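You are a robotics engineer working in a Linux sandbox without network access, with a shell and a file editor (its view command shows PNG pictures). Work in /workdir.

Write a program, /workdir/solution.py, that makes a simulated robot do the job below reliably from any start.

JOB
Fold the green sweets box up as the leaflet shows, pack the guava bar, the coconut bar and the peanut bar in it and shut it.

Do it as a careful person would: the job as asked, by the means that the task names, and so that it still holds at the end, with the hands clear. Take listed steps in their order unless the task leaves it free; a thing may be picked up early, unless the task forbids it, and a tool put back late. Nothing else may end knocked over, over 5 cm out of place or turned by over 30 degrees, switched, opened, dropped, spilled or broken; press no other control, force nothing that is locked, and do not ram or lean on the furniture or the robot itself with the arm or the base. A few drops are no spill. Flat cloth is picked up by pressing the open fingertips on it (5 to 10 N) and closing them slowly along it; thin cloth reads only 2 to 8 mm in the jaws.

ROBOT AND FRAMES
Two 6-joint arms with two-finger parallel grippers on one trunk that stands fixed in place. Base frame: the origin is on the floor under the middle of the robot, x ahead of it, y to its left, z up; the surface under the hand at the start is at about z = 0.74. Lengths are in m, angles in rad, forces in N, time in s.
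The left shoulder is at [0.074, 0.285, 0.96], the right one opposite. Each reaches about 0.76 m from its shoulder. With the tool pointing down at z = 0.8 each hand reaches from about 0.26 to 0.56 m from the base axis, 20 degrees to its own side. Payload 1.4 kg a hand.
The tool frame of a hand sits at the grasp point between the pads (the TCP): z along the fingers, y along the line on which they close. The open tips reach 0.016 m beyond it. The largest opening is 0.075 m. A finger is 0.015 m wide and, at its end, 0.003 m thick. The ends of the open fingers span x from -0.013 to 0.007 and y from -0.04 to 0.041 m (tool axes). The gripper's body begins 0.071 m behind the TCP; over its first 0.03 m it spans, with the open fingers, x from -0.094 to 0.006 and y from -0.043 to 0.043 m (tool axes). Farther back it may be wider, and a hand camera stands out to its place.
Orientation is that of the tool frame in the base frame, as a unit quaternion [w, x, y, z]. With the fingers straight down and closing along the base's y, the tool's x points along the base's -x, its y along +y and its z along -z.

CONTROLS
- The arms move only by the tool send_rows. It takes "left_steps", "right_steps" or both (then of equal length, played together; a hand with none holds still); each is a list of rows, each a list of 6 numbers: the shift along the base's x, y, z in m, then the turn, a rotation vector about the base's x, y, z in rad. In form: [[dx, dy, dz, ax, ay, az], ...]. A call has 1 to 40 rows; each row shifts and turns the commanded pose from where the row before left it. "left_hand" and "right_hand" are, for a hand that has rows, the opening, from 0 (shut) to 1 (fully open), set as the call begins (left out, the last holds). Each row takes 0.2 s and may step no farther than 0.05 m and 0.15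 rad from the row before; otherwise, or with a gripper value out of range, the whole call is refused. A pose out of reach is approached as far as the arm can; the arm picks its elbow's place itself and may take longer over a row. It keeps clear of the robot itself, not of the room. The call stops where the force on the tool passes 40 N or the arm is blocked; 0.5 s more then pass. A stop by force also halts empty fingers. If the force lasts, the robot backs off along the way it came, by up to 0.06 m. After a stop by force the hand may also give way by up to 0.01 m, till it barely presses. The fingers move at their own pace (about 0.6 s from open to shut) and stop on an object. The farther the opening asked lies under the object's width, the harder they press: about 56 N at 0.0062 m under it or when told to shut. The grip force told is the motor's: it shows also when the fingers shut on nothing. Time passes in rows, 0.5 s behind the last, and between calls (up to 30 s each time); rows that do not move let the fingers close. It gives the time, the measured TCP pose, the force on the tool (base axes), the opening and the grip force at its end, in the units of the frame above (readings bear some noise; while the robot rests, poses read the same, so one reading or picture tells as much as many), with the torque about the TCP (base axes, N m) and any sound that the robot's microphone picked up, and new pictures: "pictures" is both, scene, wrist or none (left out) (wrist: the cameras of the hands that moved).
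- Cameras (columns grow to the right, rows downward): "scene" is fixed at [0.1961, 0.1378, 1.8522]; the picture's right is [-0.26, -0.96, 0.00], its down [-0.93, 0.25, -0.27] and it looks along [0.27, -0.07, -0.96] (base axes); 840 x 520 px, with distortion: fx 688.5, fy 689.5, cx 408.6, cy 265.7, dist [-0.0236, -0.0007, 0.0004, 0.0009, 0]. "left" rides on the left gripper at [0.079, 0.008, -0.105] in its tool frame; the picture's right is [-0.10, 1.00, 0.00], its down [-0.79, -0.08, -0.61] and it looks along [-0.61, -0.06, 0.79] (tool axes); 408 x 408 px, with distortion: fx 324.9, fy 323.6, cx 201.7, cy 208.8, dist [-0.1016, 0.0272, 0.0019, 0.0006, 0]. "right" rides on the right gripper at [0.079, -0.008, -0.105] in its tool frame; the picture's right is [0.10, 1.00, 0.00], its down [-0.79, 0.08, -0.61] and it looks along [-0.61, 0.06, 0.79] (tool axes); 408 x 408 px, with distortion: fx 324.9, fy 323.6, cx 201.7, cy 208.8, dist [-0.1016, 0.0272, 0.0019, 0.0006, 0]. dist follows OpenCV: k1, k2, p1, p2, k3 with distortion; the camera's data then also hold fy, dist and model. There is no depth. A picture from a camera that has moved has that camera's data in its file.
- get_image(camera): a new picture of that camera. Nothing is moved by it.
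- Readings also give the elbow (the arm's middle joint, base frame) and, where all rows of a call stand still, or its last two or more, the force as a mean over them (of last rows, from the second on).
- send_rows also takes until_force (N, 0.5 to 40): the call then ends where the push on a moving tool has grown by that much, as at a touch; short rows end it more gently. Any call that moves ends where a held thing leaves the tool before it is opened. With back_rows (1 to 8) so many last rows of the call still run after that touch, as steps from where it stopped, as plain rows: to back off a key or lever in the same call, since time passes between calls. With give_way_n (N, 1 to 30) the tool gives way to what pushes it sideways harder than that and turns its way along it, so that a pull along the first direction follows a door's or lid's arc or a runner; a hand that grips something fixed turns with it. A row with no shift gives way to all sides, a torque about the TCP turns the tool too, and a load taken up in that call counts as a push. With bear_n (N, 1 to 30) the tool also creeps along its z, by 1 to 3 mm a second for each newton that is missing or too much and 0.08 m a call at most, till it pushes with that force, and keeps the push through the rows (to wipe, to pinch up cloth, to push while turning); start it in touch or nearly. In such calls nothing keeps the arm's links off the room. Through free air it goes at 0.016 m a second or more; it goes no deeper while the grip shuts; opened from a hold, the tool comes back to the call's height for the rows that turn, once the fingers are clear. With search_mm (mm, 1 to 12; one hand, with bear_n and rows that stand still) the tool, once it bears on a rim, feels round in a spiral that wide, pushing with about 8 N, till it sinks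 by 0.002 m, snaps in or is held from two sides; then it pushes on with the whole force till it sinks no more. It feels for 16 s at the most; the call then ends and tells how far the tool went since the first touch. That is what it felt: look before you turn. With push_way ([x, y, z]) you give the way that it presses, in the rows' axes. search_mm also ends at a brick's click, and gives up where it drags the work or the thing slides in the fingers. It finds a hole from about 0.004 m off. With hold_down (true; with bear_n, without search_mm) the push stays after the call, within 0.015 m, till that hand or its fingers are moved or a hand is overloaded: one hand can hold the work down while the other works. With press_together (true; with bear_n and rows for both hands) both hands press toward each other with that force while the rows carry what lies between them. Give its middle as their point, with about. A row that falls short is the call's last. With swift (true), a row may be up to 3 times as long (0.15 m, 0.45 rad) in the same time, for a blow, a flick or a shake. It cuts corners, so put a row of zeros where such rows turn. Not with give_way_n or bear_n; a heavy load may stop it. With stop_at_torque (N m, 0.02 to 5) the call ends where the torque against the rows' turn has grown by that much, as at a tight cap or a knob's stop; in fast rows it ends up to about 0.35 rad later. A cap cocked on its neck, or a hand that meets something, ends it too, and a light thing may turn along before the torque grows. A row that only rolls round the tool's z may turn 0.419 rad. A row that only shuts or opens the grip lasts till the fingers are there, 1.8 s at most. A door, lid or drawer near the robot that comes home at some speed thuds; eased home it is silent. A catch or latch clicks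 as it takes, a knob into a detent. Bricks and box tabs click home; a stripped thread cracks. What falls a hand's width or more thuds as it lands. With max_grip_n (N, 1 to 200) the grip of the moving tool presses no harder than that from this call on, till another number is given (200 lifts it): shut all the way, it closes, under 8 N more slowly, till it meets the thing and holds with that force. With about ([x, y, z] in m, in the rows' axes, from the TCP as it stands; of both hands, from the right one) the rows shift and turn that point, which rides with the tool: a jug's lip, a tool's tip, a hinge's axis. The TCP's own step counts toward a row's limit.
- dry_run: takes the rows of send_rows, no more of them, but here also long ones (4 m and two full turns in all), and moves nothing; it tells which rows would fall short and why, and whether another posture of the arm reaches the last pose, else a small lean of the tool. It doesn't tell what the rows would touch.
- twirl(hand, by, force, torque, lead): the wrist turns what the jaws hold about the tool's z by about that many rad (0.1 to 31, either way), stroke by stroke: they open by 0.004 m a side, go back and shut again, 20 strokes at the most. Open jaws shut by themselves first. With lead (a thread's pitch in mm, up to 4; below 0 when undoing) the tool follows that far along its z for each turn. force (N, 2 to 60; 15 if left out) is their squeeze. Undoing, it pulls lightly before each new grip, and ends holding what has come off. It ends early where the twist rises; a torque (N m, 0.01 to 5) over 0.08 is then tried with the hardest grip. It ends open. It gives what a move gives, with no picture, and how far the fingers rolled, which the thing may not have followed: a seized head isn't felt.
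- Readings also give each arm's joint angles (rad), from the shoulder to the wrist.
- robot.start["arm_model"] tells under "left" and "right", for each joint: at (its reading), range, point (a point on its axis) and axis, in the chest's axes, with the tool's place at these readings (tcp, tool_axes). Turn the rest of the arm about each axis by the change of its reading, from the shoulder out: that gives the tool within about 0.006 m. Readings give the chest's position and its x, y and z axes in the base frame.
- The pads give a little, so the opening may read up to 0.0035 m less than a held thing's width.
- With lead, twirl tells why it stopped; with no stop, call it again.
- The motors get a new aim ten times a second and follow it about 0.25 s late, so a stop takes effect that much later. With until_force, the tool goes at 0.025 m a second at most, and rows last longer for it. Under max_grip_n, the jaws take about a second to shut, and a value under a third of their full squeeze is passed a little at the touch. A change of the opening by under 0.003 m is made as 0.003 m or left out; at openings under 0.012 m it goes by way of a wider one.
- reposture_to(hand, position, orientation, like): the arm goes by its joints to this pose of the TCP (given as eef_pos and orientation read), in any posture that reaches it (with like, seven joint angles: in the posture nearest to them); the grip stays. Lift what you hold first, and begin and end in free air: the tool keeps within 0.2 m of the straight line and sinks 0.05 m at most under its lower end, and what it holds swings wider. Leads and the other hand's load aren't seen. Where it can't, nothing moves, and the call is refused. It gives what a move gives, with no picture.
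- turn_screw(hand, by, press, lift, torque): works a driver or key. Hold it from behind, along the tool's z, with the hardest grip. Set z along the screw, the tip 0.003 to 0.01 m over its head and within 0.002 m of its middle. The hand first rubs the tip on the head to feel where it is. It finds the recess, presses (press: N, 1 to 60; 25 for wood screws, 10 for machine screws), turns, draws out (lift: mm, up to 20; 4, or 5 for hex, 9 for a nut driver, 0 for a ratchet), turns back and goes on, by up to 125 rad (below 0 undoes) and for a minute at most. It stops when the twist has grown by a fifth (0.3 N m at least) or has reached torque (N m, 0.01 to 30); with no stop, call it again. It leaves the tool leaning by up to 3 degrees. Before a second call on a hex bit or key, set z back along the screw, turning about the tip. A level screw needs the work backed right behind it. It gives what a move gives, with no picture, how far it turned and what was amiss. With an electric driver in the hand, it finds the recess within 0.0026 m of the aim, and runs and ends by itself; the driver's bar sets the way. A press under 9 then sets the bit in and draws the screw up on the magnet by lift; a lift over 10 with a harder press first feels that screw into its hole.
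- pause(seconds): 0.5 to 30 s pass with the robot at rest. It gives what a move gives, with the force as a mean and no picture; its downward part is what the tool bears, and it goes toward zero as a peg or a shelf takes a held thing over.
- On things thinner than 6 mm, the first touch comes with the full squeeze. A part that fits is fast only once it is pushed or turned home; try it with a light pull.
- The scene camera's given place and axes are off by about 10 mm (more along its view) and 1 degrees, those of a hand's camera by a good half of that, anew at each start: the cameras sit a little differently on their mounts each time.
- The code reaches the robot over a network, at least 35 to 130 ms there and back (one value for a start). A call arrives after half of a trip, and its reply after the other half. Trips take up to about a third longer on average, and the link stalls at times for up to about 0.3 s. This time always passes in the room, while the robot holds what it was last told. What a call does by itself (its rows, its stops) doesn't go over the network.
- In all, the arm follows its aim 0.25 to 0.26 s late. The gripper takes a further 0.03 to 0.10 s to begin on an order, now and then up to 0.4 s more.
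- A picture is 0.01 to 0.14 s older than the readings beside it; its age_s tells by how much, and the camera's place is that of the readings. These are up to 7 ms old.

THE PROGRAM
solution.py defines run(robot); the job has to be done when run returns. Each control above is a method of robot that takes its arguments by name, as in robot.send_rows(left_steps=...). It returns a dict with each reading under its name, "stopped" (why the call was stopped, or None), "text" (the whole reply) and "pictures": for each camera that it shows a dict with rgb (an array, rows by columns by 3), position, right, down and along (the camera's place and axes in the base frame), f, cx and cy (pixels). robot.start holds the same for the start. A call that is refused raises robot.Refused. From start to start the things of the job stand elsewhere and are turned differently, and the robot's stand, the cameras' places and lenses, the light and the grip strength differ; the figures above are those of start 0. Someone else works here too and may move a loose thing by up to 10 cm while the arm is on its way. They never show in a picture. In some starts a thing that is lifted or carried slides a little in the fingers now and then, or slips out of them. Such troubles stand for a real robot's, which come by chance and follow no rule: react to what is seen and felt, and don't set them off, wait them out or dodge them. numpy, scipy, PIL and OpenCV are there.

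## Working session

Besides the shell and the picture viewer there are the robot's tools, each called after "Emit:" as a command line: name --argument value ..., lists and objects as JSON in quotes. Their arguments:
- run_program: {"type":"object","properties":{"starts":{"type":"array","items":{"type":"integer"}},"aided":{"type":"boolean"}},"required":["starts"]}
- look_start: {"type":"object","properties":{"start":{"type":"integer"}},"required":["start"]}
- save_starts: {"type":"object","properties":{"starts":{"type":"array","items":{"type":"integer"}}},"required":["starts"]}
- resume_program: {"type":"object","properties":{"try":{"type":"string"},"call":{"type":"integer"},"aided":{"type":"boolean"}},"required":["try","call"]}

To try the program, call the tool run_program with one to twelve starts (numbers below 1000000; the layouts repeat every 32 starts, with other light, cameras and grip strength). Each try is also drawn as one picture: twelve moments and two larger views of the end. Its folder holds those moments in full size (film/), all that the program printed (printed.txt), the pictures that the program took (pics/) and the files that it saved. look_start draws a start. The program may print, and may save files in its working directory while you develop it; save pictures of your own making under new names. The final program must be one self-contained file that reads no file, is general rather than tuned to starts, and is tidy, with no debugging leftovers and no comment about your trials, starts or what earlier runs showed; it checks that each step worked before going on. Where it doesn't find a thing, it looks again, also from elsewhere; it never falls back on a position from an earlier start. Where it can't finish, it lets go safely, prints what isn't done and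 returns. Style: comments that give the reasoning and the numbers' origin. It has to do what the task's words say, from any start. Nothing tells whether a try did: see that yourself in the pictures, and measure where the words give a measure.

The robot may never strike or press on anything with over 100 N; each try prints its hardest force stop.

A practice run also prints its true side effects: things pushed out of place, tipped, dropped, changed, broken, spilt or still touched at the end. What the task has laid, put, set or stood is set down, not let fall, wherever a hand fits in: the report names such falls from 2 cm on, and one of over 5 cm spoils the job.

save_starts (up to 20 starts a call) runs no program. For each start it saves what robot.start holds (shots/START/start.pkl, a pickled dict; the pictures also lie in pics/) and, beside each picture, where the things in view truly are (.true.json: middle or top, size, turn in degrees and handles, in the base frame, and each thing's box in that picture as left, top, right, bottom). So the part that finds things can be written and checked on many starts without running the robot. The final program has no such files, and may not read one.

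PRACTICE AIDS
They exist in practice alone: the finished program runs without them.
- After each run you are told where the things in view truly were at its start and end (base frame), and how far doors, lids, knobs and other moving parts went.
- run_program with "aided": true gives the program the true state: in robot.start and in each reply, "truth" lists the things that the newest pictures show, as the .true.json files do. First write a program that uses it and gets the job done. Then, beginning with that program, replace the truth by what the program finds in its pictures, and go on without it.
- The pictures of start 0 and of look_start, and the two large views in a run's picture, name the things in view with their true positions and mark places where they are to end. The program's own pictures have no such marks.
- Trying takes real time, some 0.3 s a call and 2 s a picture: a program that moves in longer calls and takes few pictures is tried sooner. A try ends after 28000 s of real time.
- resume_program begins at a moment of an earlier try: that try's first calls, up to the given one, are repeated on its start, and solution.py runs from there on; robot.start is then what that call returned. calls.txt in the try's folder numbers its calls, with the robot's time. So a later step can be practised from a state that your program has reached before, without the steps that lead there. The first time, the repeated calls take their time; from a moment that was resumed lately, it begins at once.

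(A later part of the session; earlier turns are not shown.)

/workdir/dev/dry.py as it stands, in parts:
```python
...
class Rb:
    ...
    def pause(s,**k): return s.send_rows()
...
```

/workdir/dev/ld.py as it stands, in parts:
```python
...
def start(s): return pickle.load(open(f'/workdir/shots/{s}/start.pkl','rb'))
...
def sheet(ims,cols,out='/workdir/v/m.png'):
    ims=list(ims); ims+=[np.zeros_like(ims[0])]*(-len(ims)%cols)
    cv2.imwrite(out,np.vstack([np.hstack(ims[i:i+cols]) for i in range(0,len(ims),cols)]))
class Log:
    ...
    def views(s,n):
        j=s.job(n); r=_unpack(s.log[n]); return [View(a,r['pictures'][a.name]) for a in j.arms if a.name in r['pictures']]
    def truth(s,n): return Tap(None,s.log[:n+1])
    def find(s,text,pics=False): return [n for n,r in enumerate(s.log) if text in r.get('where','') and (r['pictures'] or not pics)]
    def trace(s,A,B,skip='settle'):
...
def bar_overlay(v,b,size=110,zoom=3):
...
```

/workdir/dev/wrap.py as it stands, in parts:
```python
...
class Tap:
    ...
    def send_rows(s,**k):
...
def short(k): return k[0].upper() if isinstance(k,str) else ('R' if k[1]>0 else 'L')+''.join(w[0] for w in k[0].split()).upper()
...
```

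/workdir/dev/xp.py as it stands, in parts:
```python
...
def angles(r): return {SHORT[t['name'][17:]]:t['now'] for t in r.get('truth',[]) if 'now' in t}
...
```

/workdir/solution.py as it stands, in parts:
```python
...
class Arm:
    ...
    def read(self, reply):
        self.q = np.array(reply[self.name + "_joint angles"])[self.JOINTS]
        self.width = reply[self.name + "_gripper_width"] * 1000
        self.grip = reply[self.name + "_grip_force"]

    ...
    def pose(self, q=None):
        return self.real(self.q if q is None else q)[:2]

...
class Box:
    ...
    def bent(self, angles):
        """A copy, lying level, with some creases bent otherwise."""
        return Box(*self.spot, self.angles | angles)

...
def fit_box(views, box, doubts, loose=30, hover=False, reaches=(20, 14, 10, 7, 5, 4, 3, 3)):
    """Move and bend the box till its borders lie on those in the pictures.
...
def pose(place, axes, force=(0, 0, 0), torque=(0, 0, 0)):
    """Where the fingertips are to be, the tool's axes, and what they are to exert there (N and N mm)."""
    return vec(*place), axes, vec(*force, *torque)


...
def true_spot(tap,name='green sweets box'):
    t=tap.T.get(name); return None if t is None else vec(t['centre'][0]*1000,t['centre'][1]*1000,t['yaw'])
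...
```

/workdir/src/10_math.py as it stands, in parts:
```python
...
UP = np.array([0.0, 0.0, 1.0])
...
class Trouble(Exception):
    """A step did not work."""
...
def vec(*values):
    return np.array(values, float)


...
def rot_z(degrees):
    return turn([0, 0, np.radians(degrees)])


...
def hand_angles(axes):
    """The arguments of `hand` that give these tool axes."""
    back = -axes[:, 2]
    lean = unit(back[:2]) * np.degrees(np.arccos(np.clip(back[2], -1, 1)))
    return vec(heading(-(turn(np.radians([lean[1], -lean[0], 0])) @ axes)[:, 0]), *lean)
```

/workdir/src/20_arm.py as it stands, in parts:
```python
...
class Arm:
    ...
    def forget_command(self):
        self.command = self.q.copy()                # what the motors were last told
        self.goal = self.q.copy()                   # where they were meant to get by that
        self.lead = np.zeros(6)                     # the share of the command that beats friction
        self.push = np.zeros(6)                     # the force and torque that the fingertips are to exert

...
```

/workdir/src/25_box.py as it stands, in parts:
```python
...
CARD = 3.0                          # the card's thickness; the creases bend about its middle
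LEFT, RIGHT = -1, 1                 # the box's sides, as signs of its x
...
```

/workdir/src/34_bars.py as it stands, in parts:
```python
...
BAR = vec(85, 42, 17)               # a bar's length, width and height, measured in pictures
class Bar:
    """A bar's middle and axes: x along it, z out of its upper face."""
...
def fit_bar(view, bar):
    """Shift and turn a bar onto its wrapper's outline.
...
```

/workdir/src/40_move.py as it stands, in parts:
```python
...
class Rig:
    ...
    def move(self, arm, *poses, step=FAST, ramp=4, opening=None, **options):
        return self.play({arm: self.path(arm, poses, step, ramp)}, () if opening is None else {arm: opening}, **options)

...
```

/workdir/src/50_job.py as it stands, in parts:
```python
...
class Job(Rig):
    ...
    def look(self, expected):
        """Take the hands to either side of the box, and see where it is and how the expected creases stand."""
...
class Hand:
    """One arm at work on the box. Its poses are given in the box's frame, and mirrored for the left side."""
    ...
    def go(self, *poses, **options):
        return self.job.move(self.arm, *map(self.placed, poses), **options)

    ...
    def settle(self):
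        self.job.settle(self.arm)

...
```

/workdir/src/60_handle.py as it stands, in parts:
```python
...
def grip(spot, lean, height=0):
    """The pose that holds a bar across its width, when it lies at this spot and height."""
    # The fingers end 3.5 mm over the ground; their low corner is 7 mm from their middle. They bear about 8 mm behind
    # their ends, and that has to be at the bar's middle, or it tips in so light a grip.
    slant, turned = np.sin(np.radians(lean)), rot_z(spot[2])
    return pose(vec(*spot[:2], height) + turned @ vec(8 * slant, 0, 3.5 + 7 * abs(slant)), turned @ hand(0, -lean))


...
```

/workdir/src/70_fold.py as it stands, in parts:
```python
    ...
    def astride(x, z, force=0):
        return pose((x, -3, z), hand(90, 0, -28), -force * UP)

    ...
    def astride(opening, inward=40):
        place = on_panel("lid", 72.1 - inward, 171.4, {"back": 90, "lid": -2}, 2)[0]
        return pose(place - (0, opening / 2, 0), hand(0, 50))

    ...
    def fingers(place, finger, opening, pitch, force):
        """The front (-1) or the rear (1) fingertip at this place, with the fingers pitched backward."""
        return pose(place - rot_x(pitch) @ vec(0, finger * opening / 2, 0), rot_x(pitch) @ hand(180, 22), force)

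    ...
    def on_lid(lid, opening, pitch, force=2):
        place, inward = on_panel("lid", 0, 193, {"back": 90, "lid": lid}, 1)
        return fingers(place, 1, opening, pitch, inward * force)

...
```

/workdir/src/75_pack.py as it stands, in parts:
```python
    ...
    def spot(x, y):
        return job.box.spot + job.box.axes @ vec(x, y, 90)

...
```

```bash
cd /workdir; cat > dev/lid1.py <<'E'
def show(tag, r):
    T={t['name'].replace('green sweets box','').strip():t for t in r.get('truth',[])}
    print(tag, 'z%.1f'%(r['right_eef_pos'][2]*1000-740), 'x%.1f'%(r['right_eef_pos'][0]*1000), 'F',[round(f) for f in r['right_ft_force']], {k:next((round(v,1) for kk,v in T[k].items() if kk in('turned_to','angle','value','turn','now')),None) for k in ('lid','tuck flap','left lid wing','right lid wing','back wall','front wall') if k in T})
def run(robot):
    print([t for t in robot.start['truth'] if t['name'].endswith('box lid')])
    show('start',robot.start)
    for i in range(9):
        show(i,robot.send_rows(right_steps=[[0,0,0.005,0,0,0]],pictures='wrist' if i in(0,8) else None) if i in (0,8) else robot.send_rows(right_steps=[[0,0,0.005,0,0,0]]))
    show('wait',robot.pause(seconds=10))
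E
cp dev/lid1.py solution.py; grep -n "def note" -A16 dev/wrap.py | cut -c1-200; awk 'NR>=228 && NR<=266 {printf "%s:%s ",$1,$2}' runs/083_start210/calls.txt; ls runs/083_start210/pics | grep png | tail -90 | head -30 | tr '\n' ' '; head -c 600 runs/083_start210/pics/$(ls runs/083_start210/pics | grep json | tail -1)
```

```text
27:    def note(s,r):
28-        s.last=r
29-        for t in r.get('truth',[]):
30-            if 'now' in t and t['name'][17:] in LONG: s.A[LONG[t['name'][17:]]]=t['now']
31-            elif 'centre' in t: s.T[t['name']]=t
32-    def send_rows(s,**k):
33-        r=_pack(s.robot.send_rows(**k)); r['call']=k; r['state']=snap(s.job); f=sys._getframe(1); w=[]
34-        while f and len(w)<2:
35-            if f.f_code.co_name not in ('send','play','move','go','move_both','g','travel','approach'): w.append(f'{f.f_code.co_name}:{f.f_lineno-f.f_code.co_firstlineno}')
36-            f=f.f_back
37-        r['where']=' '.join(w)
38-        if r['stopped'] or 'short by' in r['text']:
39-            t=[l for l in r['text'].split('\n') if 'short by' in l or 'stopped in' in l][0]
40-            print(len(s.log),'STOP',w[0],t.replace('out of reach, approached as far as the arm can','').replace('the force on the tool passed its limit at','').split('(the readings')[0][:130])
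41-        if r.get('heard'): print(len(s.log),'heard',r['heard'])
42-        s.log.append(r); r=_unpack(r); s.note(r); return r
43-LONG={'front wall':'front','back wall':'back','lid':'lid','tuck flap':'tuck'}
228:625.6 229:626.4 230:627.2 231:628.0 232:629.6 233:630.4 234:631.2 235:632.0 236:633.8 237:635.9 238:637.1 239:640.2 240:641.2 241:642.0 242:642.8 243:645.9 244:646.9 245:649.0 246:650.4 247:651.6 248:652.6 249:654.1 250:655.5 251:656.3 252:657.7 253:659.4 254:661.0 255:664.3 256:665.1 257:665.9 258:666.7 259:668.2 260:669.8 261:671.4 262:674.7 263:675.5 264:678.5 265:709.2 266:711.6 080_left.png 081_left.png 083_left.png 084_left.png 086_left.png 088_right.png 090_right.png 091_right.png 092_right.png 094_right.png 095_right.png 096_right.png 098_right.png 099_right.png 100_right.png 102_right.png 104_left.png 121_left.png 121_right.png 122_right.png 137_left.png 137_right.png 138_right.png 142_left.png 142_right.png 151_left.png 151_right.png 167_left.png 167_right.png 170_left.png {"position": [0.2903, -0.1536, 1.0919], "right": [-0.1397, 0.99, 0.0213], "down": [0.6171, 0.0703, 0.7838], "along": [0.7744, 0.1227, -0.6207], "f": 324.9, "cx": 201.7, "cy": 208.8, "fy": 323.6, "dist": [-0.1016, 0.0272, 0.0019, 0.0006, 0], "model": "radial", "age_s": 0.055}
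```

```bash
cd /workdir; sed -i "s/next((round(v,1) for kk,v in T\[k\].items() if kk in('turned_to','angle','value','turn','now')),None)/T[k].get('now')/" dev/lid1.py; cp dev/lid1.py solution.py; ls runs/083_start210/pics | grep png | tail -60 | head -34 | tr '\n' ' '
```

```text
170_right.png 171_left.png 171_right.png 172_left.png 172_right.png 173_left.png 173_right.png 177_right.png 189_left.png 189_right.png 190_left.png 195_left.png 195_right.png 204_left.png 204_right.png 216_left.png 216_right.png 217_right.png 224_left.png 224_right.png 232_left.png 232_right.png 244_left.png 244_right.png 246_left.png 266_left.png 266_right.png 269_left.png 281_left.png 281_right.png 307_left.png 307_right.png 310_left.png 310_right.png 
```

Emit:
resume_program --try "083_start202" --call 520 --aided true

```text
start 202: the program ran to its end; ended at 1185 s after 10 calls; force stops 0; side effects: none; picture: runs/085_start202/film.png
truly, at the start (base frame, m): green sweets box middle [0.439, -0.082, 0.741], turned -175.0 degrees; guava bar middle [0.326, 0.276, 0.748], turned 139.0 degrees; green sweets box inside top [0.439, -0.086, 0.743], turned -175.0 degrees; coconut bar middle [0.326, -0.363, 0.748], turned -125.0 degrees; peanut bar middle [0.458, 0.11, 0.748], turned 64.0 degrees; green sweets box right back ear middle [0.341, -0.177, 0.741], turned to 0.0 degrees (shut 90.0, open 0.0); green sweets box right lid wing middle [0.358, -0.264, 0.741], turned to 0.0 degrees (shut 90.0, open 0.0); green sweets box right outer wall middle [0.324, -0.092, 0.741], turned to -0.0 degrees (shut 90.0, open 0.0); green sweets box back wall middle [0.446, -0.17, 0.741], turned to -0.0 degrees (shut 90.0, open 0.0); green sweets box right wall top middle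 [0.29, -0.095, 0.741], turned to -0.0 degrees (shut 90.0, open 0.0); green sweets box lid middle [0.453, -0.256, 0.741], turned to -0.0 degrees (shut 90.0, open 0.0); green sweets box right inner wall middle [0.255, -0.098, 0.741], turned to -0.0 degrees (shut 90.0, open 0.0); green sweets box tuck flap middle [0.46, -0.339, 0.741], turned to -0.0 degrees (shut 90.0, open 0.0); green sweets box right front ear middle [0.327, -0.005, 0.741], turned to -0.0 degrees (shut 90.0, open 0.0); green sweets box left lid wing middle [0.548, -0.249, 0.741], turned to 0.0 degrees (shut 90.0, open 0.0); green sweets box left back ear middle [0.551, -0.16, 0.741], turned to 0.0 degrees (shut 90.0, open 0.0)
truly, at the end (base frame, m): green sweets box middle [0.406, -0.019, 0.741], turned -89.0 degrees; guava bar middle [0.406, 0.008, 0.751], turned 180.0 degrees; green sweets box inside top [0.41, -0.019, 0.743], turned -89.0 degrees; peanut bar middle [0.404, -0.023, 0.768], turned 1.0 degrees; green sweets box back wall middle [0.462, -0.018, 0.773], turned to 91.1 degrees (shut 90.0, open 0.0); green sweets box front wall middle [0.349, -0.02, 0.773], turned to 89.3 degrees (shut 90.0, open 0.0); green sweets box tuck flap middle [0.352, -0.02, 0.772], turned to 88.5 degrees (shut 90.0, open 0.0); green sweets box left back ear middle [0.435, 0.062, 0.771], turned to 89.5 degrees (shut 90.0, open 0.0); green sweets box lid middle [0.406, -0.019, 0.802], turned to 91.1 degrees (shut 90.0, open 0.0); green sweets box left lid wing middle [0.405, 0.053, 0.779], turned to 89.1 degrees (shut 90.0, open 0.0); green sweets box left inner wall middle [0.404, 0.057, 0.775], turned to 98.8 degrees (shut 90.0, open 0.0); green sweets box right front ear middle [0.376, -0.1, 0.772], turned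 to 89.5 degrees (shut 90.0, open 0.0); green sweets box right wall top middle [0.407, -0.099, 0.805], turned to 80.7 degrees (shut 90.0, open 0.0); green sweets box left wall top middle [0.404, 0.061, 0.805], turned to 80.5 degrees (shut 90.0, open 0.0); green sweets box left outer wall middle [0.404, 0.064, 0.773], turned to 89.6 degrees (shut 90.0, open 0.0); green sweets box right lid wing middle [0.408, -0.091, 0.779], turned to 90.0 degrees (shut 90.0, open 0.0)
truly, parts that move: green sweets box right back ear turns from 90 (shut) to 0 (open) degrees: 0 at the start, -21.7 to 159.8 on the way, 89.5 at the end; green sweets box right lid wing turns from 90 (shut) to 0 (open) degrees: 0 at the start, 0 to 168.8 on the way, 90 at the end; green sweets box right outer wall turns from 90 (shut) to 0 (open) degrees: -0 at the start, -0.1 to 90.4 on the way, 89.6 at the end; green sweets box back wall turns from 90 (shut) to 0 (open) degrees: -0 at the start, -0.2 to 145.9 on the way, 91.1 at the end; green sweets box right wall top turns from 90 (shut) to 0 (open) degrees: -0 at the start, -0.1 to 99 on the way, 80.7 at the end; green sweets box lid turns from 90 (shut) to 0 (open) degrees: -0 at the start, -13.3 to 91.4 on the way, 91.1 at the end; green sweets box right inner wall turns from 90 (shut) to 0 (open) degrees: -0 at the start, -0 to 109.8 on the way, 98.6 at the end; green sweets box tuck flap turns from 90 (shut) to 0 (open) degrees: -0 at the start, -0 to 135 on the way, 88.5 at the end
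[{'name': 'green sweets box lid', 'centre': [0.407, -0.017, 0.802], 'moves': 'turns', 'axis': [0.02, -1.0, 0.0], 'pivot': [0.462, -0.016, 0.804], 'now': 91.4, 'shut_open': [90.0, 0.0]}]
start z78.8 x362.3 F [-2, -1, 8] {'lid': 91.4, 'tuck flap': 88.2, 'left lid wing': 89.1, 'right lid wing': 90.1, 'back wall': 91.0, 'front wall': 89.3}
0 z79.1 x362.2 F [-2, -1, 6] {'lid': 91.4, 'tuck flap': 88.2, 'left lid wing': 89.1, 'right lid wing': 90.1, 'back wall': 91.0, 'front wall': 89.3}
1 z79.4 x361.7 F [-2, 0, 4] {'lid': 91.4, 'tuck flap': 88.2, 'left lid wing': 89.1, 'right lid wing': 90.1, 'back wall': 91.0, 'front wall': 89.3}
2 z80.1 x360.4 F [1, 0, 2] {'lid': 91.4, 'tuck flap': 88.2, 'left lid wing': 89.1, 'right lid wing': 90.1, 'back wall': 91.1, 'front wall': 89.3}
3 z81.0 x358.1 F [0, 1, 2] {'lid': 91.3, 'tuck flap': 88.3, 'left lid wing': 89.1, 'right lid wing': 90.0, 'back wall': 91.1, 'front wall': 89.3}
4 z81.5 x354.6 F [0, 1, 1] {'lid': 91.3, 'tuck flap': 88.3, 'left lid wing': 89.1, 'right lid wing': 90.0, 'back wall': 91.1, 'front wall': 89.3}
5 z82.3 x350.4 F [0, 0, 0] {'lid': 91.2, 'tuck flap': 88.4, 'left lid wing': 89.1, 'right lid wing': 90.0, 'back wall': 91.1, 'front wall': 89.3}
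6 z83.1 x344.2 F [3, 2, -1] {'lid': 91.1, 'tuck flap': 88.5, 'left lid wing': 89.1, 'right lid wing': 90.0, 'back wall': 91.1, 'front wall': 89.3}
7 z87.2 x343.7 F [0, 1, -1] {'lid': 91.1, 'tuck flap': 88.5, 'left lid wing': 89.1, 'back wall': 91.1, 'front wall': 89.3}
8 z92.6 x343.7 F [1, 1, -1] {'lid': 91.1, 'tuck flap': 88.5, 'left lid wing': 89.1, 'back wall': 91.1, 'front wall': 89.3}
wait z93.5 x344.2 F [0, 0, -1] {'lid': 91.1, 'tuck flap': 88.5, 'left lid wing': 89.1, 'back wall': 91.1, 'front wall': 89.3}
```

```bash
cd /workdir; python - <<'E'
s=open('dev/lid1.py').read().split('def run')[0]+'''
def run(robot):
    show('start',robot.start)
    r=robot.send_rows(right_steps=[[0.005,0,0.008,0,0,0]]*3+[[0.0002,0,0.004,0,0,0]]*2+[[0.0008,0,0.0036,0,0,0]]*5,pictures='wrist'); show('up',r)
    r=robot.send_rows(right_steps=[[-0.009,-0.02,0.024,0,0,0]]*2,pictures='both'); show('away',r)
'''
open('solution.py','w').write(s)
E
python - <<'E'
import cv2,numpy as np,glob
P='/workdir/runs/083_start210/pics/'
names=['266_left','266_right','269_left','281_left','281_right','307_left','307_right','310_right']
ims=[cv2.putText(cv2.imread(P+n+'.png'),n,(5,20),0,0.6,(255,0,0),2) for n in names]
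cv2.imwrite('/workdir/v/m.png',np.vstack([np.hstack(ims[:4]),np.hstack(ims[4:])]))
E
ls runs/083_start210/film; ls runs/085_start202/pics | head
```

```text
00_0s.png
01_33s.png
02_89s.png
03_112s.png
04_145s.png
05_209s.png
06_278s.png
07_398s.png
08_497s.png
09_615s.png
10_881s.png
11_932s.png
575_right.json
575_right.png
583_right.json
583_right.png
```

Emit:
resume_program --try "083_start202" --call 520 --aided true

```text
start 202: the program ran to its end; ended at 1171 s after 2 calls; force stops 0; side effects: none; picture: runs/086_start202/film.png
truly, at the start (base frame, m): green sweets box middle [0.439, -0.082, 0.741], turned -175.0 degrees; guava bar middle [0.326, 0.276, 0.748], turned 139.0 degrees; green sweets box inside top [0.439, -0.086, 0.743], turned -175.0 degrees; coconut bar middle [0.326, -0.363, 0.748], turned -125.0 degrees; peanut bar middle [0.458, 0.11, 0.748], turned 64.0 degrees; green sweets box right back ear middle [0.341, -0.177, 0.741], turned to 0.0 degrees (shut 90.0, open 0.0); green sweets box right lid wing middle [0.358, -0.264, 0.741], turned to 0.0 degrees (shut 90.0, open 0.0); green sweets box right outer wall middle [0.324, -0.092, 0.741], turned to -0.0 degrees (shut 90.0, open 0.0); green sweets box back wall middle [0.446, -0.17, 0.741], turned to -0.0 degrees (shut 90.0, open 0.0); green sweets box right wall top middle [0.29, -0.095, 0.741], turned to -0.0 degrees (shut 90.0, open 0.0); green sweets box lid middle [0.453, -0.256, 0.741], turned to -0.0 degrees (shut 90.0, open 0.0); green sweets box right inner wall middle [0.255, -0.098, 0.741], turned to -0.0 degrees (shut 90.0, open 0.0); green sweets box tuck flap middle [0.46, -0.339, 0.741], turned to -0.0 degrees (shut 90.0, open 0.0); green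 sweets box right front ear middle [0.327, -0.005, 0.741], turned to -0.0 degrees (shut 90.0, open 0.0); green sweets box left lid wing middle [0.548, -0.249, 0.741], turned to 0.0 degrees (shut 90.0, open 0.0); green sweets box left back ear middle [0.551, -0.16, 0.741], turned to 0.0 degrees (shut 90.0, open 0.0)
truly, at the end (base frame, m): green sweets box back wall middle [0.462, -0.019, 0.773], turned to 91.1 degrees (shut 90.0, open 0.0); green sweets box lid middle [0.406, -0.021, 0.804], turned to 89.8 degrees (shut 90.0, open 0.0); green sweets box left lid wing middle [0.404, 0.052, 0.78], turned to 89.0 degrees (shut 90.0, open 0.0); green sweets box left inner wall middle [0.404, 0.056, 0.775], turned to 98.8 degrees (shut 90.0, open 0.0); green sweets box left wall top middle [0.404, 0.059, 0.805], turned to 80.5 degrees (shut 90.0, open 0.0); green sweets box left outer wall middle [0.404, 0.063, 0.773], turned to 89.6 degrees (shut 90.0, open 0.0); green sweets box right wall top middle [0.408, -0.101, 0.805], turned to 80.7 degrees (shut 90.0, open 0.0); green sweets box right lid wing middle [0.408, -0.093, 0.78], turned to 90.0 degrees (shut 90.0, open 0.0); green sweets box right inner wall middle [0.408, -0.097, 0.775], turned to 98.6 degrees (shut 90.0, open 0.0); green sweets box tuck flap middle [0.352, -0.022, 0.775], turned to 89.8 degrees (shut 90.0, open 0.0); green sweets box front wall middle [0.349, -0.022, 0.773], turned to 89.3 degrees (shut 90.0, open 0.0); green sweets box right outer wall middle [0.408, -0.104, 0.773], turned to 89.6 degrees (shut 90.0, open 0.0)
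truly, parts that move: green sweets box right back ear turns from 90 (shut) to 0 (open) degrees: 0 at the start, 0 to 0 on the way, 0 at the end; green sweets box right lid wing turns from 90 (shut) to 0 (open) degrees: 0 at the start, 0 to 90.1 on the way, 90 at the end; green sweets box right outer wall turns from 90 (shut) to 0 (open) degrees: -0 at the start, -0 to 89.6 on the way, 89.6 at the end; green sweets box back wall turns from 90 (shut) to 0 (open) degrees: -0 at the start, -0 to 91.1 on the way, 91.1 at the end; green sweets box right wall top turns from 90 (shut) to 0 (open) degrees: -0 at the start, -0 to 80.7 on the way, 80.7 at the end; green sweets box lid turns from 90 (shut) to 0 (open) degrees: -0 at the start, -0 to 91.4 on the way, 89.8 at the end; green sweets box right inner wall turns from 90 (shut) to 0 (open) degrees: -0 at the start, -0 to 98.6 on the way, 98.6 at the end; green sweets box tuck flap turns from 90 (shut) to 0 (open) degrees: -0 at the start, -0 to 89.8 on the way, 89.8 at the end
start z78.8 x362.3 F [-2, -1, 8] {'lid': 91.4, 'tuck flap': 88.2, 'left lid wing': 89.1, 'right lid wing': 90.1, 'back wall': 91.0, 'front wall': 89.3}
up z101.5 x362.7 F [0, 0, -1] {'lid': 89.8, 'tuck flap': 89.8, 'left lid wing': 89.0, 'right lid wing': 90.0, 'back wall': 91.1, 'front wall': 89.3}
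away z150.5 x350.5 F [2, 2, 0] {'lid': 89.8, 'tuck flap': 89.8, 'left lid wing': 89.0, 'right lid wing': 90.0, 'back wall': 91.1, 'front wall': 89.3}
```

View /workdir/v/m.png

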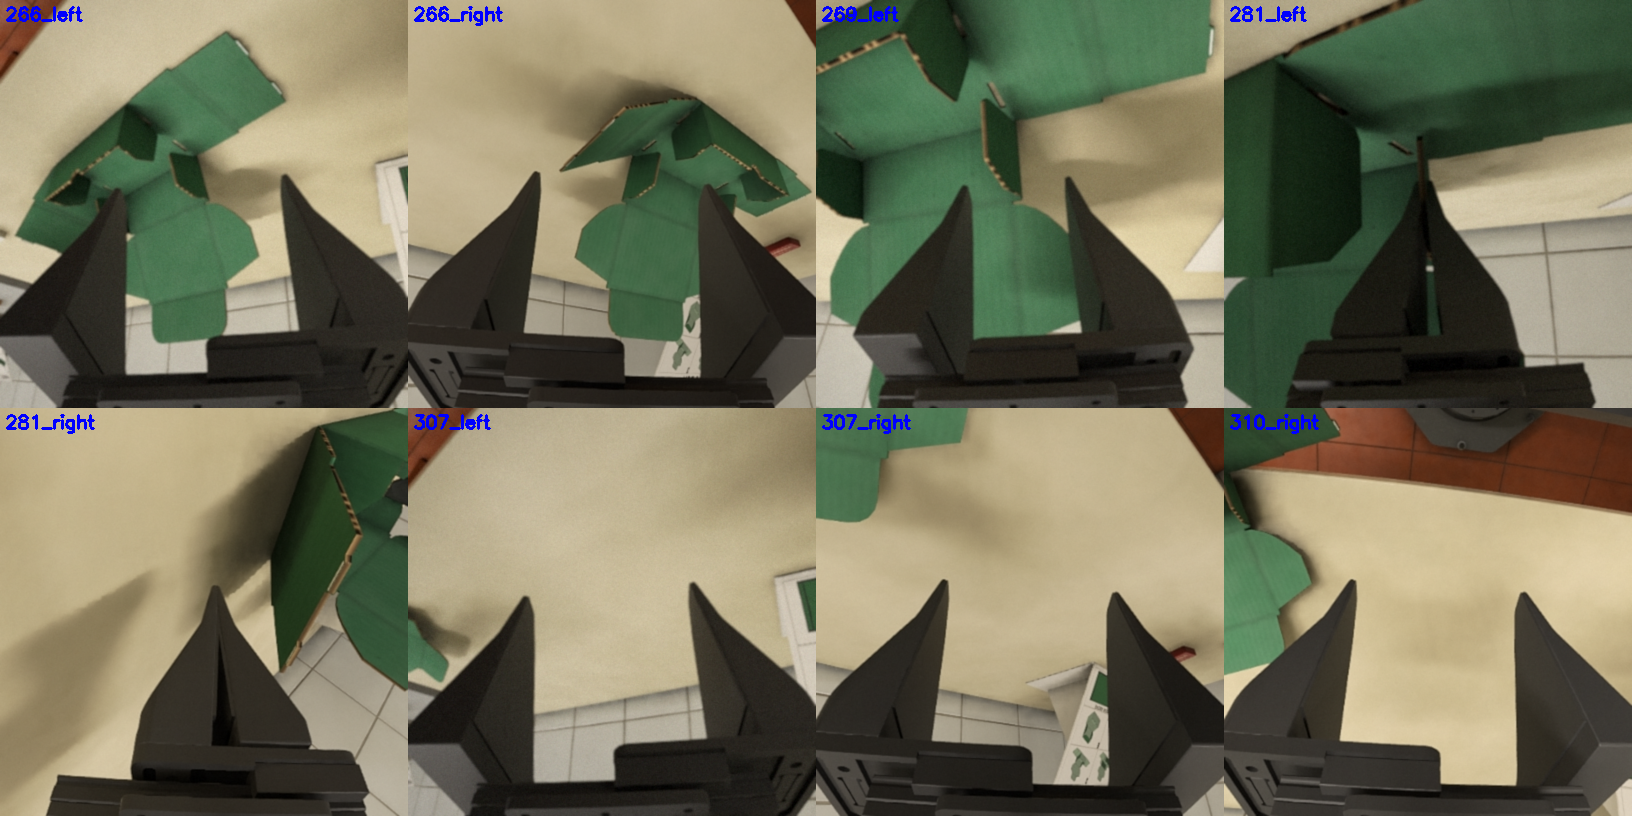

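```bash
cd /workdir; python - <<'E'
s=open('dev/lid1.py').read().split('def run')[0]+'''
import numpy as np
def lid(r): return next((t['now'] for t in r['truth'] if t['name'].endswith('box lid')),None)
def run(robot):
    def rows(total,n): return [[v/1000/n for v in total]+[0,0,0]]*n
    for tag,n1,n2 in (('same',3,2),('fast',2,1),('faster',1,1),('mid',6,4),('slow',10,8),('same',3,2),('slow',10,8),('fast',2,1),('mid',6,4),('slow',10,8)):
        up=rows((15,0,24),n1)+rows((0.4,0,8),n2)+rows((4,0,18),5)
        r=robot.send_rows(right_steps=up); a=lid(r)
        r=robot.send_rows(right_steps=rows((-4.4,0,-26),6)+rows((-15,0,-24),4))
        print(tag,a,'pressed',lid(r),round(r['right_eef_pos'][0]*1000),round(r['right_eef_pos'][2]*1000-740,1),round(r['right_ft_force'][2]))
'''
open('solution.py','w').write(s)
E
dev/x <<'E'
L=Log('084_start210'); ns=L.find('fold_side')+L.find('roll_over'); n0=min(L.find('roll_over'))
print(' '.join('%s=%.1f'%(L.log[n]['where'].split()[0].replace('roll_over','ro').replace('fold_side','fs'),L.log[n]['t']-L.log[n-1]['t']) for n in range(n0-2,n0+26)))
t=[float(l.split()[1]) for l in open('runs/083_start210/calls.txt')]
print(' '.join('%d=%.1f'%(i+1,t[i]-t[i-1]) for i in range(235,264)))
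L.trace(n0+3,n0+19)
E
```

```text
pinch_back_ear:8=1.9 press:2=1.2 ro:10=3.0 ro:10=1.1 settle:11=0.8 ro:11=3.0 ro:14=1.0 ro:15=2.1 ro:23=1.4 ro:24=1.2 ro:25=1.5 fs:15=1.4 fs:17=1.7 press:2=1.2 fs:22=1.2 fs:25=1.4 fs:25=1.2 fs:25=1.2 fs:26=1.2 fs:33=1.4 fs:34=1.8 press:2=0.8 let_go:3=1.5 let_go:4=1.6 let_go:5=1.0 look:10=2.5 pinch:3=4.3 pinch:4=1.2
236=1.8 237=2.1 238=1.2 239=3.1 240=1.0 241=0.8 242=0.8 243=3.1 244=1.0 245=2.1 246=1.4 247=1.2 248=1.0 249=1.5 250=1.4 251=0.8 252=1.4 253=1.7 254=1.6 255=3.3 256=0.8 257=0.8 258=0.8 259=1.5 260=1.6 261=1.6 262=3.3 263=0.8 264=3.0
238 roll_over:11 R 131,-8,97 g 135,-8,94 F 1,3,-2 w0 RO63 box 416,-7,-88,1,0  
239 roll_over:14 R 147,-6,81 g 150,-4,79 F 0,-2,1 w58 RO67 box 414,-5,-89,1,0  
240 roll_over:15 R 82,-9,90 g 82,-5,88 F 4,-4,1 w58 RO90 RT32 RI13 LBE76 box 411,-3,-92,1,0  
241 roll_over:23 R 70,-9,57 g 65,-8,60 F 1,-0,2 w58 RT98 RI11  
242 roll_over:24 R 61,-5,46 g 63,-8,43 F 3,-2,4 w50 RI23  
243 roll_over:25 R 63,-1,37 g 64,-8,29 F 1,-1,3 w42 RI38  
244 fold_side:15 R 66,3,18 g 72,-3,10 F -1,-2,4 w36 RFE94 RI54  
245 fold_side:17 R 76,4,20 g 79,-3,12 F -2,3,-1 w9 RFE90 RT70 RI110 box 413,-2,-90,1,0  
246 press:2 L -92,22,33 g -90,20,30 F 1,0,-0 w2  
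247 fold_side:22 R 77,5,20 g 79,-3,12 F -0,1,1 w9  
248 fold_side:25 R 76,3,17 g 79,-3,12 F -1,2,8 w9 RT75 RI105  
249 fold_side:25 R 76,1,15 g 79,-3,12 F -1,1,12 w9 RT79 RI101  
250 fold_side:25 R 77,0,14 g 79,-3,12 F -2,1,16 w9  click, click
251 fold_side:26 R 79,6,19 g 79,-3,12 F -2,2,0 w9  
252 fold_side:33 R 81,1,17 g 79,-3,12 F -0,1,0 w35  
253 fold_side:34 R 78,-39,91 g 80,-42,90 F -0,1,-1 w35  
254 press:2  
```

Emit:
resume_program --try "083_start202" --call 520 --aided true

```text
start 202: the program ran to its end; ended at 1228 s after 20 calls; force stops 0; side effects: db box lid is still touched; picture: runs/087_start202/film.png
truly, at the start (base frame, m): green sweets box middle [0.439, -0.082, 0.741], turned -175.0 degrees; guava bar middle [0.326, 0.276, 0.748], turned 139.0 degrees; green sweets box inside top [0.439, -0.086, 0.743], turned -175.0 degrees; coconut bar middle [0.326, -0.363, 0.748], turned -125.0 degrees; peanut bar middle [0.458, 0.11, 0.748], turned 64.0 degrees; green sweets box right back ear middle [0.341, -0.177, 0.741], turned to 0.0 degrees (shut 90.0, open 0.0); green sweets box right lid wing middle [0.358, -0.264, 0.741], turned to 0.0 degrees (shut 90.0, open 0.0); green sweets box right outer wall middle [0.324, -0.092, 0.741], turned to -0.0 degrees (shut 90.0, open 0.0); green sweets box back wall middle [0.446, -0.17, 0.741], turned to -0.0 degrees (shut 90.0, open 0.0); green sweets box right wall top middle [0.29, -0.095, 0.741], turned to -0.0 degrees (shut 90.0, open 0.0); green sweets box lid middle [0.453, -0.256, 0.741], turned to -0.0 degrees (shut 90.0, open 0.0); green sweets box right inner wall middle [0.255, -0.098, 0.741], turned to -0.0 degrees (shut 90.0, open 0.0); green sweets box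 tuck flap middle [0.46, -0.339, 0.741], turned to -0.0 degrees (shut 90.0, open 0.0); green sweets box right front ear middle [0.327, -0.005, 0.741], turned to -0.0 degrees (shut 90.0, open 0.0); green sweets box left lid wing middle [0.548, -0.249, 0.741], turned to 0.0 degrees (shut 90.0, open 0.0); green sweets box left back ear middle [0.551, -0.16, 0.741], turned to 0.0 degrees (shut 90.0, open 0.0)
truly, at the end (base frame, m): green sweets box back wall middle [0.462, -0.019, 0.773], turned to 90.9 degrees (shut 90.0, open 0.0); green sweets box lid middle [0.407, -0.021, 0.802], turned to 91.5 degrees (shut 90.0, open 0.0); green sweets box front wall middle [0.349, -0.022, 0.773], turned to 89.4 degrees (shut 90.0, open 0.0); green sweets box tuck flap middle [0.352, -0.022, 0.772], turned to 88.1 degrees (shut 90.0, open 0.0); green sweets box right wall top middle [0.408, -0.101, 0.805], turned to 80.7 degrees (shut 90.0, open 0.0); green sweets box right front ear middle [0.376, -0.102, 0.772], turned to 89.5 degrees (shut 90.0, open 0.0); green sweets box right lid wing middle [0.409, -0.093, 0.779], turned to 90.0 degrees (shut 90.0, open 0.0); green sweets box left lid wing middle [0.405, 0.052, 0.779], turned to 89.1 degrees (shut 90.0, open 0.0); green sweets box right inner wall middle [0.408, -0.097, 0.775], turned to 98.6 degrees (shut 90.0, open 0.0); green sweets box left inner wall middle [0.404, 0.056, 0.775], turned to 98.8 degrees (shut 90.0, open 0.0); green sweets box right outer wall middle [0.408, -0.104, 0.773], turned to 89.6 degrees (shut 90.0, open 0.0); green sweets box left wall top middle [0.404, 0.06, 0.805], turned to 80.5 degrees (shut 90.0, open 0.0); green sweets box left outer wall middle [0.404, 0.063, 0.773], turned to 89.6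 degrees (shut 90.0, open 0.0)
truly, parts that move: green sweets box right back ear turns from 90 (shut) to 0 (open) degrees: 0 at the start, 0 to 0 on the way, 0 at the end; green sweets box right lid wing turns from 90 (shut) to 0 (open) degrees: 0 at the start, 0 to 90.1 on the way, 90 at the end; green sweets box right outer wall turns from 90 (shut) to 0 (open) degrees: -0 at the start, -0 to 89.6 on the way, 89.6 at the end; green sweets box back wall turns from 90 (shut) to 0 (open) degrees: -0 at the start, -0 to 91.1 on the way, 90.9 at the end; green sweets box right wall top turns from 90 (shut) to 0 (open) degrees: -0 at the start, -0 to 80.7 on the way, 80.7 at the end; green sweets box lid turns from 90 (shut) to 0 (open) degrees: -0 at the start, -0 to 91.5 on the way, 91.5 at the end; green sweets box right inner wall turns from 90 (shut) to 0 (open) degrees: -0 at the start, -0 to 98.6 on the way, 98.6 at the end; green sweets box tuck flap turns from 90 (shut) to 0 (open) degrees: -0 at the start, -0 to 90.1 on the way, 88.1 at the end
same 89.8 pressed 91.4 361 79.8 13
fast 89.5 pressed 91.5 363 79.5 12
faster 90.5 pressed 91.5 363 79.6 13
mid 91.4 pressed 91.5 362 79.7 14
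slow 91.4 pressed 91.5 362 79.7 11
same 90.6 pressed 91.5 364 79.6 13
slow 91.3 pressed 91.5 363 79.6 12
fast 91.3 pressed 91.5 362 79.6 13
mid 91.5 pressed 91.5 363 79.8 12
slow 91.5 pressed 91.5 363 80.0 12
```

```bash
cd /workdir; cp bak/final_083.py solution.py; cat > /tmp/lidset.py <<'E'
out=[]
for d in sorted(glob.glob('runs/08[0124]*/log.pkl')):
    L=Log(d.split('/')[1]); n=len(L.log)-1
    if not L.find('shut_lid') or not L.log[n]['pictures']: continue
    j=L.job(n,True); T=L.truth(n); vs=L.views(n)
    for v in vs: v.tints
    out.append((d[5:-8],vs,j.box,T.A['lid']))
pickle.dump(out,open('/tmp/lidset.pkl','wb'))
L=Log('084_start210')
for n in L.find('pack:')+L.find('pick_up'):
    j=L.job(n); a=[a for a in j.arms if a.carries=='coconut']
    if a: T=L.truth(n); print(n,L.log[n]['where'],((true_spot(T,'coconut bar')+j.box.spot-true_spot(T))[:2]-a[0].pose()[0][:2]).round(0),T.T['coconut bar']['centre'][2],T.T['coconut bar']['tilt'])
E
timeout 500 dev/x <<'E'
exec(open('/tmp/lidset.py').read())
for name,vs,box,lid in out:
    fs=[fit_box(vs,box.bent({'lid':a,'tuck':179-a,('wing',1):89,('wing',-1):89}),{},4,reaches=(7,5,4,3,3)) for a in (90,86,82,78,74)]
    print(name[4:],lid,[f.score for f in fs],[f.missing for f in fs])
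E
```

```text
370 pick_up:20 pack:4 [-2.  1.] 0.778 0
371 carry:12 pack:11 [-11.   1.] 0.777 1
372 pack:12 <lambda>:0 [-11.   0.] 0.832 1
373 pack:15 <lambda>:0 [-15.   0.] 0.829 1
374 pack:16 <lambda>:0 [-19.   3.] 0.822 2
375 settle:11 pack:17 [-19.   2.] 0.82 1
376 settle:11 pack:17 [-17.   1.] 0.819 1
377 settle:11 pack:17 [-17.   1.] 0.823 1
378 put_down:1 pack:18 [-15.   1.] 0.776 35
380 put_down:3 pack:18 [-14.   2.] 0.773 32
22 pick_up:20 park:2 [10.  6.] 0.777 1
370 pick_up:20 pack:4 [-2.  1.] 0.778 0
start104 91.1 [209, 201, 173, 155, 142] [np.int64(19), np.int64(41), np.int64(52), np.int64(74), np.int64(90)]
start107 91.1 [213, 188, 190, 160, 150] [np.int64(25), np.int64(69), np.int64(50), np.int64(76), np.int64(90)]
start109 91.2 [173, 162, 163, 126, 120] [np.int64(52), np.int64(101), np.int64(67), np.int64(98), np.int64(111)]
start111 91.3 [190, 196, 176, 154, 144] [np.int64(36), np.int64(64), np.int64(64), np.int64(92), np.int64(102)]
start121 91.3 [198, 196, 179, 158, 149] [np.int64(41), np.int64(51), np.int64(59), np.int64(77), np.int64(94)]
start122 91.2 [163, 176, 158, 137, 119] [np.int64(66), np.int64(86), np.int64(83), np.int64(104), np.int64(118)]
start124 91.2 [194, 172, 179, 160, 146] [np.int64(43), np.int64(95), np.int64(71), np.int64(88), np.int64(105)]
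start125 91.3 [205, 201, 187, 160, 154] [np.int64(34), np.int64(51), np.int64(56), np.int64(80), np.int64(91)]
start22 91.2 [200, 212, 178, 152, 141] [np.int64(33), np.int64(43), np.int64(58), np.int64(82), np.int64(93)]
start72 91.2 [189, 166, 177, 151, 148] [np.int64(39), np.int64(73), np.int64(56), np.int64(72), np.int64(90)]
start97 91.2 [195, 208, 187, 163, 156] [np.int64(43), np.int64(56), np.int64(57), np.int64(81), np.int64(93)]
start130 91.1 [181, 194, 165, 159, 146] [np.int64(49), np.int64(63), np.int64(65), np.int64(87), np.int64(95)]
start131 91.3 [198, 199, 171, 151, 140] [np.int64(18), np.int64(44), np.int64(49), np.int64(77), np.int64(93)]
start132 91.2 [176, 181, 151, 128, 118] [np.int64(45), np.int64(63), np.int64(69), np.int64(98), np.int64(110)]
start133 91.2 [212, 204, 188, 168, 156] [np.int64(24), np.int64(48), np.int64(52), np.int64(75), np.int64(89)]
start134 91.3 [192, 148, 176, 137, 139] [np.int64(54), np.int64(115), np.int64(66), np.int64(96), np.int64(108)]
start135 90.5 [209, 195, 179, 150, 139] [np.int64(22), np.int64(55), np.int64(51), np.int64(79), np.int64(95)]
start137 91.3 [222, 214, 196, 170, 159] [np.int64(19), np.int64(52), np.int64(51), np.int64(82), np.int64(94)]
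start138 91.2 [202, 134, 180, 155, 136] [np.int64(28), np.int64(118), np.int64(56), np.int64(82), np.int64(99)]
start140 91.3 [185, 136, 172, 148, 131] [np.int64(43), np.int64(115), np.int64(62), np.int64(90), np.int64(103)]
start142 91.2 [203, 199, 185, 156, 148] [np.int64(31), np.int64(46), np.int64(56), np.int64(84), np.int64(93)]
start144 91.1 [212, 210, 189, 165, 159] [np.int64(20), np.int64(35), np.int64(48), np.int64(75), np.int64(84)]
start144 91.2 [216, 210, 180, 158, 150] [np.int64(25), np.int64(48), np.int64(53), np.int64(75), np.int64(92)]
start147 91.2 [181, 135, 177, 147, 137] [np.int64(49), np.int64(119), np.int64(66), np.int64(98), np.int64(110)]
start150 90.2 [211, 204, 190, 158, 149] [np.int64(20), np.int64(64), np.int64(51), np.int64(83), np.int64(100)]
start153 90.0 [188, 198, 175, 152, 137] [np.int64(44), np.int64(55), np.int64(72), np.int64(88), np.int64(106)]
start157 91.2 [202, 210, 175, 160, 149] [np.int64(36), np.int64(48), np.int64(52), np.int64(72), np.int64(90)]
start89 91.2 [186, 193, 178, 148, 145] [np.int64(37), np.int64(55), np.int64(54), np.int64(86), np.int64(95)]
start202 91.2 [205, 193, 175, 147, 142] [np.int64(39), np.int64(67), np.int64(70), np.int64(90), np.int64(100)]
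start210 82.0 [168, 147, 191, 150, 132] [np.int64(61), np.int64(114), np.int64(48), np.int64(84), np.int64(105)]
```

```bash
cd /workdir; timeout 500 dev/x <<'E'
ims=[]
for d in sorted(glob.glob('runs/08[24]*/log.pkl')):
    L=Log(d.split('/')[1]); row=[]
    for n in L.find('pack:15',True):
        j=L.job(n); a=[a for a in j.arms if a.carries][0]; v=L.views(n); v=[u for u in v if u.arm.name==a.name][0]; T=L.truth(n)
        yaw=hand_angles(a.pose()[1])[0]; sp=vec(0,0,j.box.spot[2]+90); R=rot_z(sp[2])
        nominal=Bar(a.carries,a.pose()[0]-grip(sp,32)[0]+UP*BAR[2]/2,R)
        b,shows=fit_bar(v,nominal); true=(true_spot(T,a.carries+' bar')+j.box.spot-true_spot(T))*(1,1,0)
        row.append('%s %.0f/%.0f z%.0f %s'%(a.carries[0],(b.place-nominal.place)@R[:,0],(true-nominal.place)@R[:,0],T.T[a.carries+' bar']['centre'][2]*1000-740-nominal.place[2],'' if shows else 'NO'))
        if d.startswith('runs/084_start210'): ims.append(bar_overlay(v,b,size=260,zoom=1))
    print(d[5:-8],' | '.join(row))
sheet(ims,3)
E
```

```text
082_start144 g -1/4 z-1  | c -2/2 z-2  | p 1/5 z-2 
082_start147 g -1/3 z-3  | c -7/3 z-6  | p -2/7 z-3 
082_start150 g 2/5 z0  | c -4/1 z-1 NO | p -10/5 z-9 
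082_start153 g -2/3 z-3  | c 1/7 z-3  | p -4/1 z-2 
082_start157 g -5/0 z-3  | c -2/3 z-2  | p 1/5 z-1 
082_start89 g -1/2 z-3  | c -5/3 z-5  | p 1/6 z-2 
084_start202 g -4/2 z-3  | c -1/0 z-1 NO | p 1/4 z-1 
084_start210 g 3/7 z-1  | c -0/-11 z0 NO | p 3/5 z0 
```

View /workdir/v/m.png

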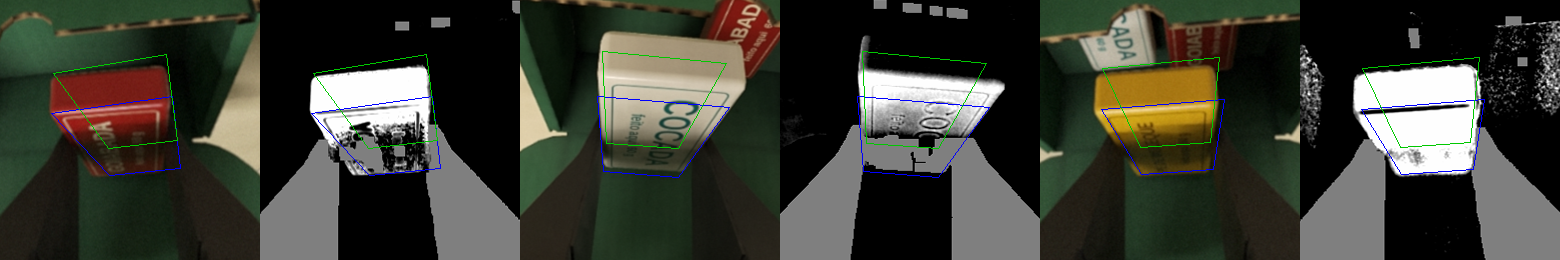

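```bash
cd /workdir; cat > dev/inject.py <<'E'
_done=set()
def _kind(): return int(abs(TAP.log[0]['right_eef_pos'][0])*1e4)%2
_go=Hand.go
def _go2(self,*poses,**o):
    import sys
    name=sys._getframe(1).f_code.co_name
    if name=='fold_side' and o.get('opening')==0 and poses and 'side' not in _done and bool(self.job.locked)==bool(_kind()):
        _done.add('side'); _go(self,*poses,**(o|{'opening':22,'wait':0}))
        for a in self.job.arms: a.forget_command()
        raise Trouble('INJECTED stop, locked %d'%len(self.job.locked))
    if name=='shut_lid' and len(poses)==3 and o.get('opening')==60 and 'lid' not in _done and _kind():
        _done.add('lid'); _go(self,poses[0],**o); raise Trouble('INJECTED lid')
    return _go(self,*poses,**o)
Hand.go=_go2
_pd=put_down
def put_down(job,arm,goal,opening=58):
    if opening==50 and 'pack' not in _done and not _kind() and job.packed: _done.add('pack'); raise Trouble('INJECTED pack')
    return _pd(job,arm,goal,opening)
E
sed -i "s/('send','play','move','go','move_both','g','travel','approach')/('send','play','move','go','move_both','g','travel','approach','_go2')/" dev/wrap.py
dev/e dev/inject.py <<'E'
rep('''        job.move(arm, grip(spot(x, -6), lean, over - 6), step=20)
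        job.settle(arm)
        put_down(job, arm, grip(spot(x, -3), lean, height), opening=50)
''','''        # A bar may have slid in the fingers. So it goes down nearer to the lid, where there is no edge to catch on,
        # and where it is not under the tuck flap later.
        job.move(arm, grip(spot(x, 3), lean, over - 6), step=20)
        job.settle(arm)
        put_down(job, arm, grip(spot(x, 4), lean, height), opening=50)
''')
rep('''    worker.go(*(on_lid(lid, 60, 0, 0) for lid in (90, 84, 70)), step=4)
''','''    # Only friction holds the lid down: let go quickly, it would bounce up behind the finger.
    worker.go(on_lid(90, 60, 0, 0), on_lid(82, 60, 0, 0), step=1, ramp=0.8)
    worker.go(on_lid(70, 60, 0, 0), step=4)
''')
rep('''            self.move(arm, opening=arm.width + 14, max_grip_n=200, wait=2)
''','''            self.move(arm, opening=arm.width + (14 if arm.width > 30 else 24), max_grip_n=200, wait=2)
''')
rep('''        # A stop leaves the command up to 10 mm off, hence the settling.
        for arm in sorted(self.arms, key=lambda arm: -arm.pose()[0][2]):
''','''        # A hand that pinches a panel goes last, or the light box may come along with the other; else the lower one.
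        # A stop leaves the command up to 10 mm off, hence the settling.
        for arm in sorted(self.arms, key=lambda arm: (0.5 < arm.width < 2 * CARD, -arm.pose()[0][2])):
''')
rep('''        self.box = fit.box.bent({"lid": min(fit.box.angles["lid"], 90)})       # flush, it has no outline of its own
''','''        self.box = fit.box.bent({"lid": min(fit.box.angles["lid"], 90)})
        hanging = ("lid", "tuck", ("wing", LEFT), ("wing", RIGHT))
        if min(self.box.angles[name] for name in hanging) > 65:
            # A lid that is nearly down has little outline of its own, and its flaps have none, so the fit strays.
            # Comparing it held at a few angles tells shut from ajar.
            trials = (self.box.bent(dict(zip(hanging, (lid, 179 - lid, 89, 89)))) for lid in (90, 82, 74, 66))
            fits = (fit_box(views, trial, {}, 4, reaches=(7, 5, 4, 3, 3)) for trial in trials)
            self.box = max(fits, key=lambda fit: fit.score - fit.missing).box
''')
rep('''        worker.go(astride(79, height), opening=0, max_grip_n=200, wait=4)
''','''        worker.go(astride(79, height), opening=0, max_grip_n=45, wait=6)        # a limit makes the jaws shut gently
''')
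rep('''        """Nothing may stand out of the box's outline: 3 degrees would raise the lid's edge by 6 mm."""
''','''        """The lid lies flush, and its tuck flap is inside the front wall."""
''')
E
grep -n "LEFT\b" src/*.py | head -3; awk 'length>120' src/*.py | wc -l; timeout 400 dev/x <<'E'
for d in ['084_start210','084_start202','082_start147','081_start138','080_start122']:
    L=Log(d); n=len(L.log)-1; j=L.job(n); vs=L.views(n); j.move_both=lambda *a,**k: vs; j.look(j.working); print(d,{short(k):round(j.box.angles[k],1) for k in ('lid','tuck')},j.box.spot)
E
```

```text
src/25_box.py:4:LEFT, RIGHT = -1, 1                 # the box's sides, as signs of its x
src/25_box.py:5:SIDES = (RIGHT, LEFT)
src/50_job.py:113:        hanging = ("lid", "tuck", ("wing", LEFT), ("wing", RIGHT))
0
084_start210 {'L': np.float64(82.0), 'T': np.float64(97.0)} [402.9 -15.1 -93.5]
084_start202 {'L': np.float64(90.0), 'T': np.float64(89.0)} [416.7 -14.9 -83.8]
082_start147 {'L': np.float64(90.0), 'T': np.float64(89.0)} [412.2 -18.  -91.4]
081_start138 {'L': np.float64(90.0), 'T': np.float64(89.0)} [390.9 -10.5 -94.5]
080_start122 {'L': np.float64(90.0), 'T': np.float64(89.0)} [417.9 -26.5 -92. ]
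```

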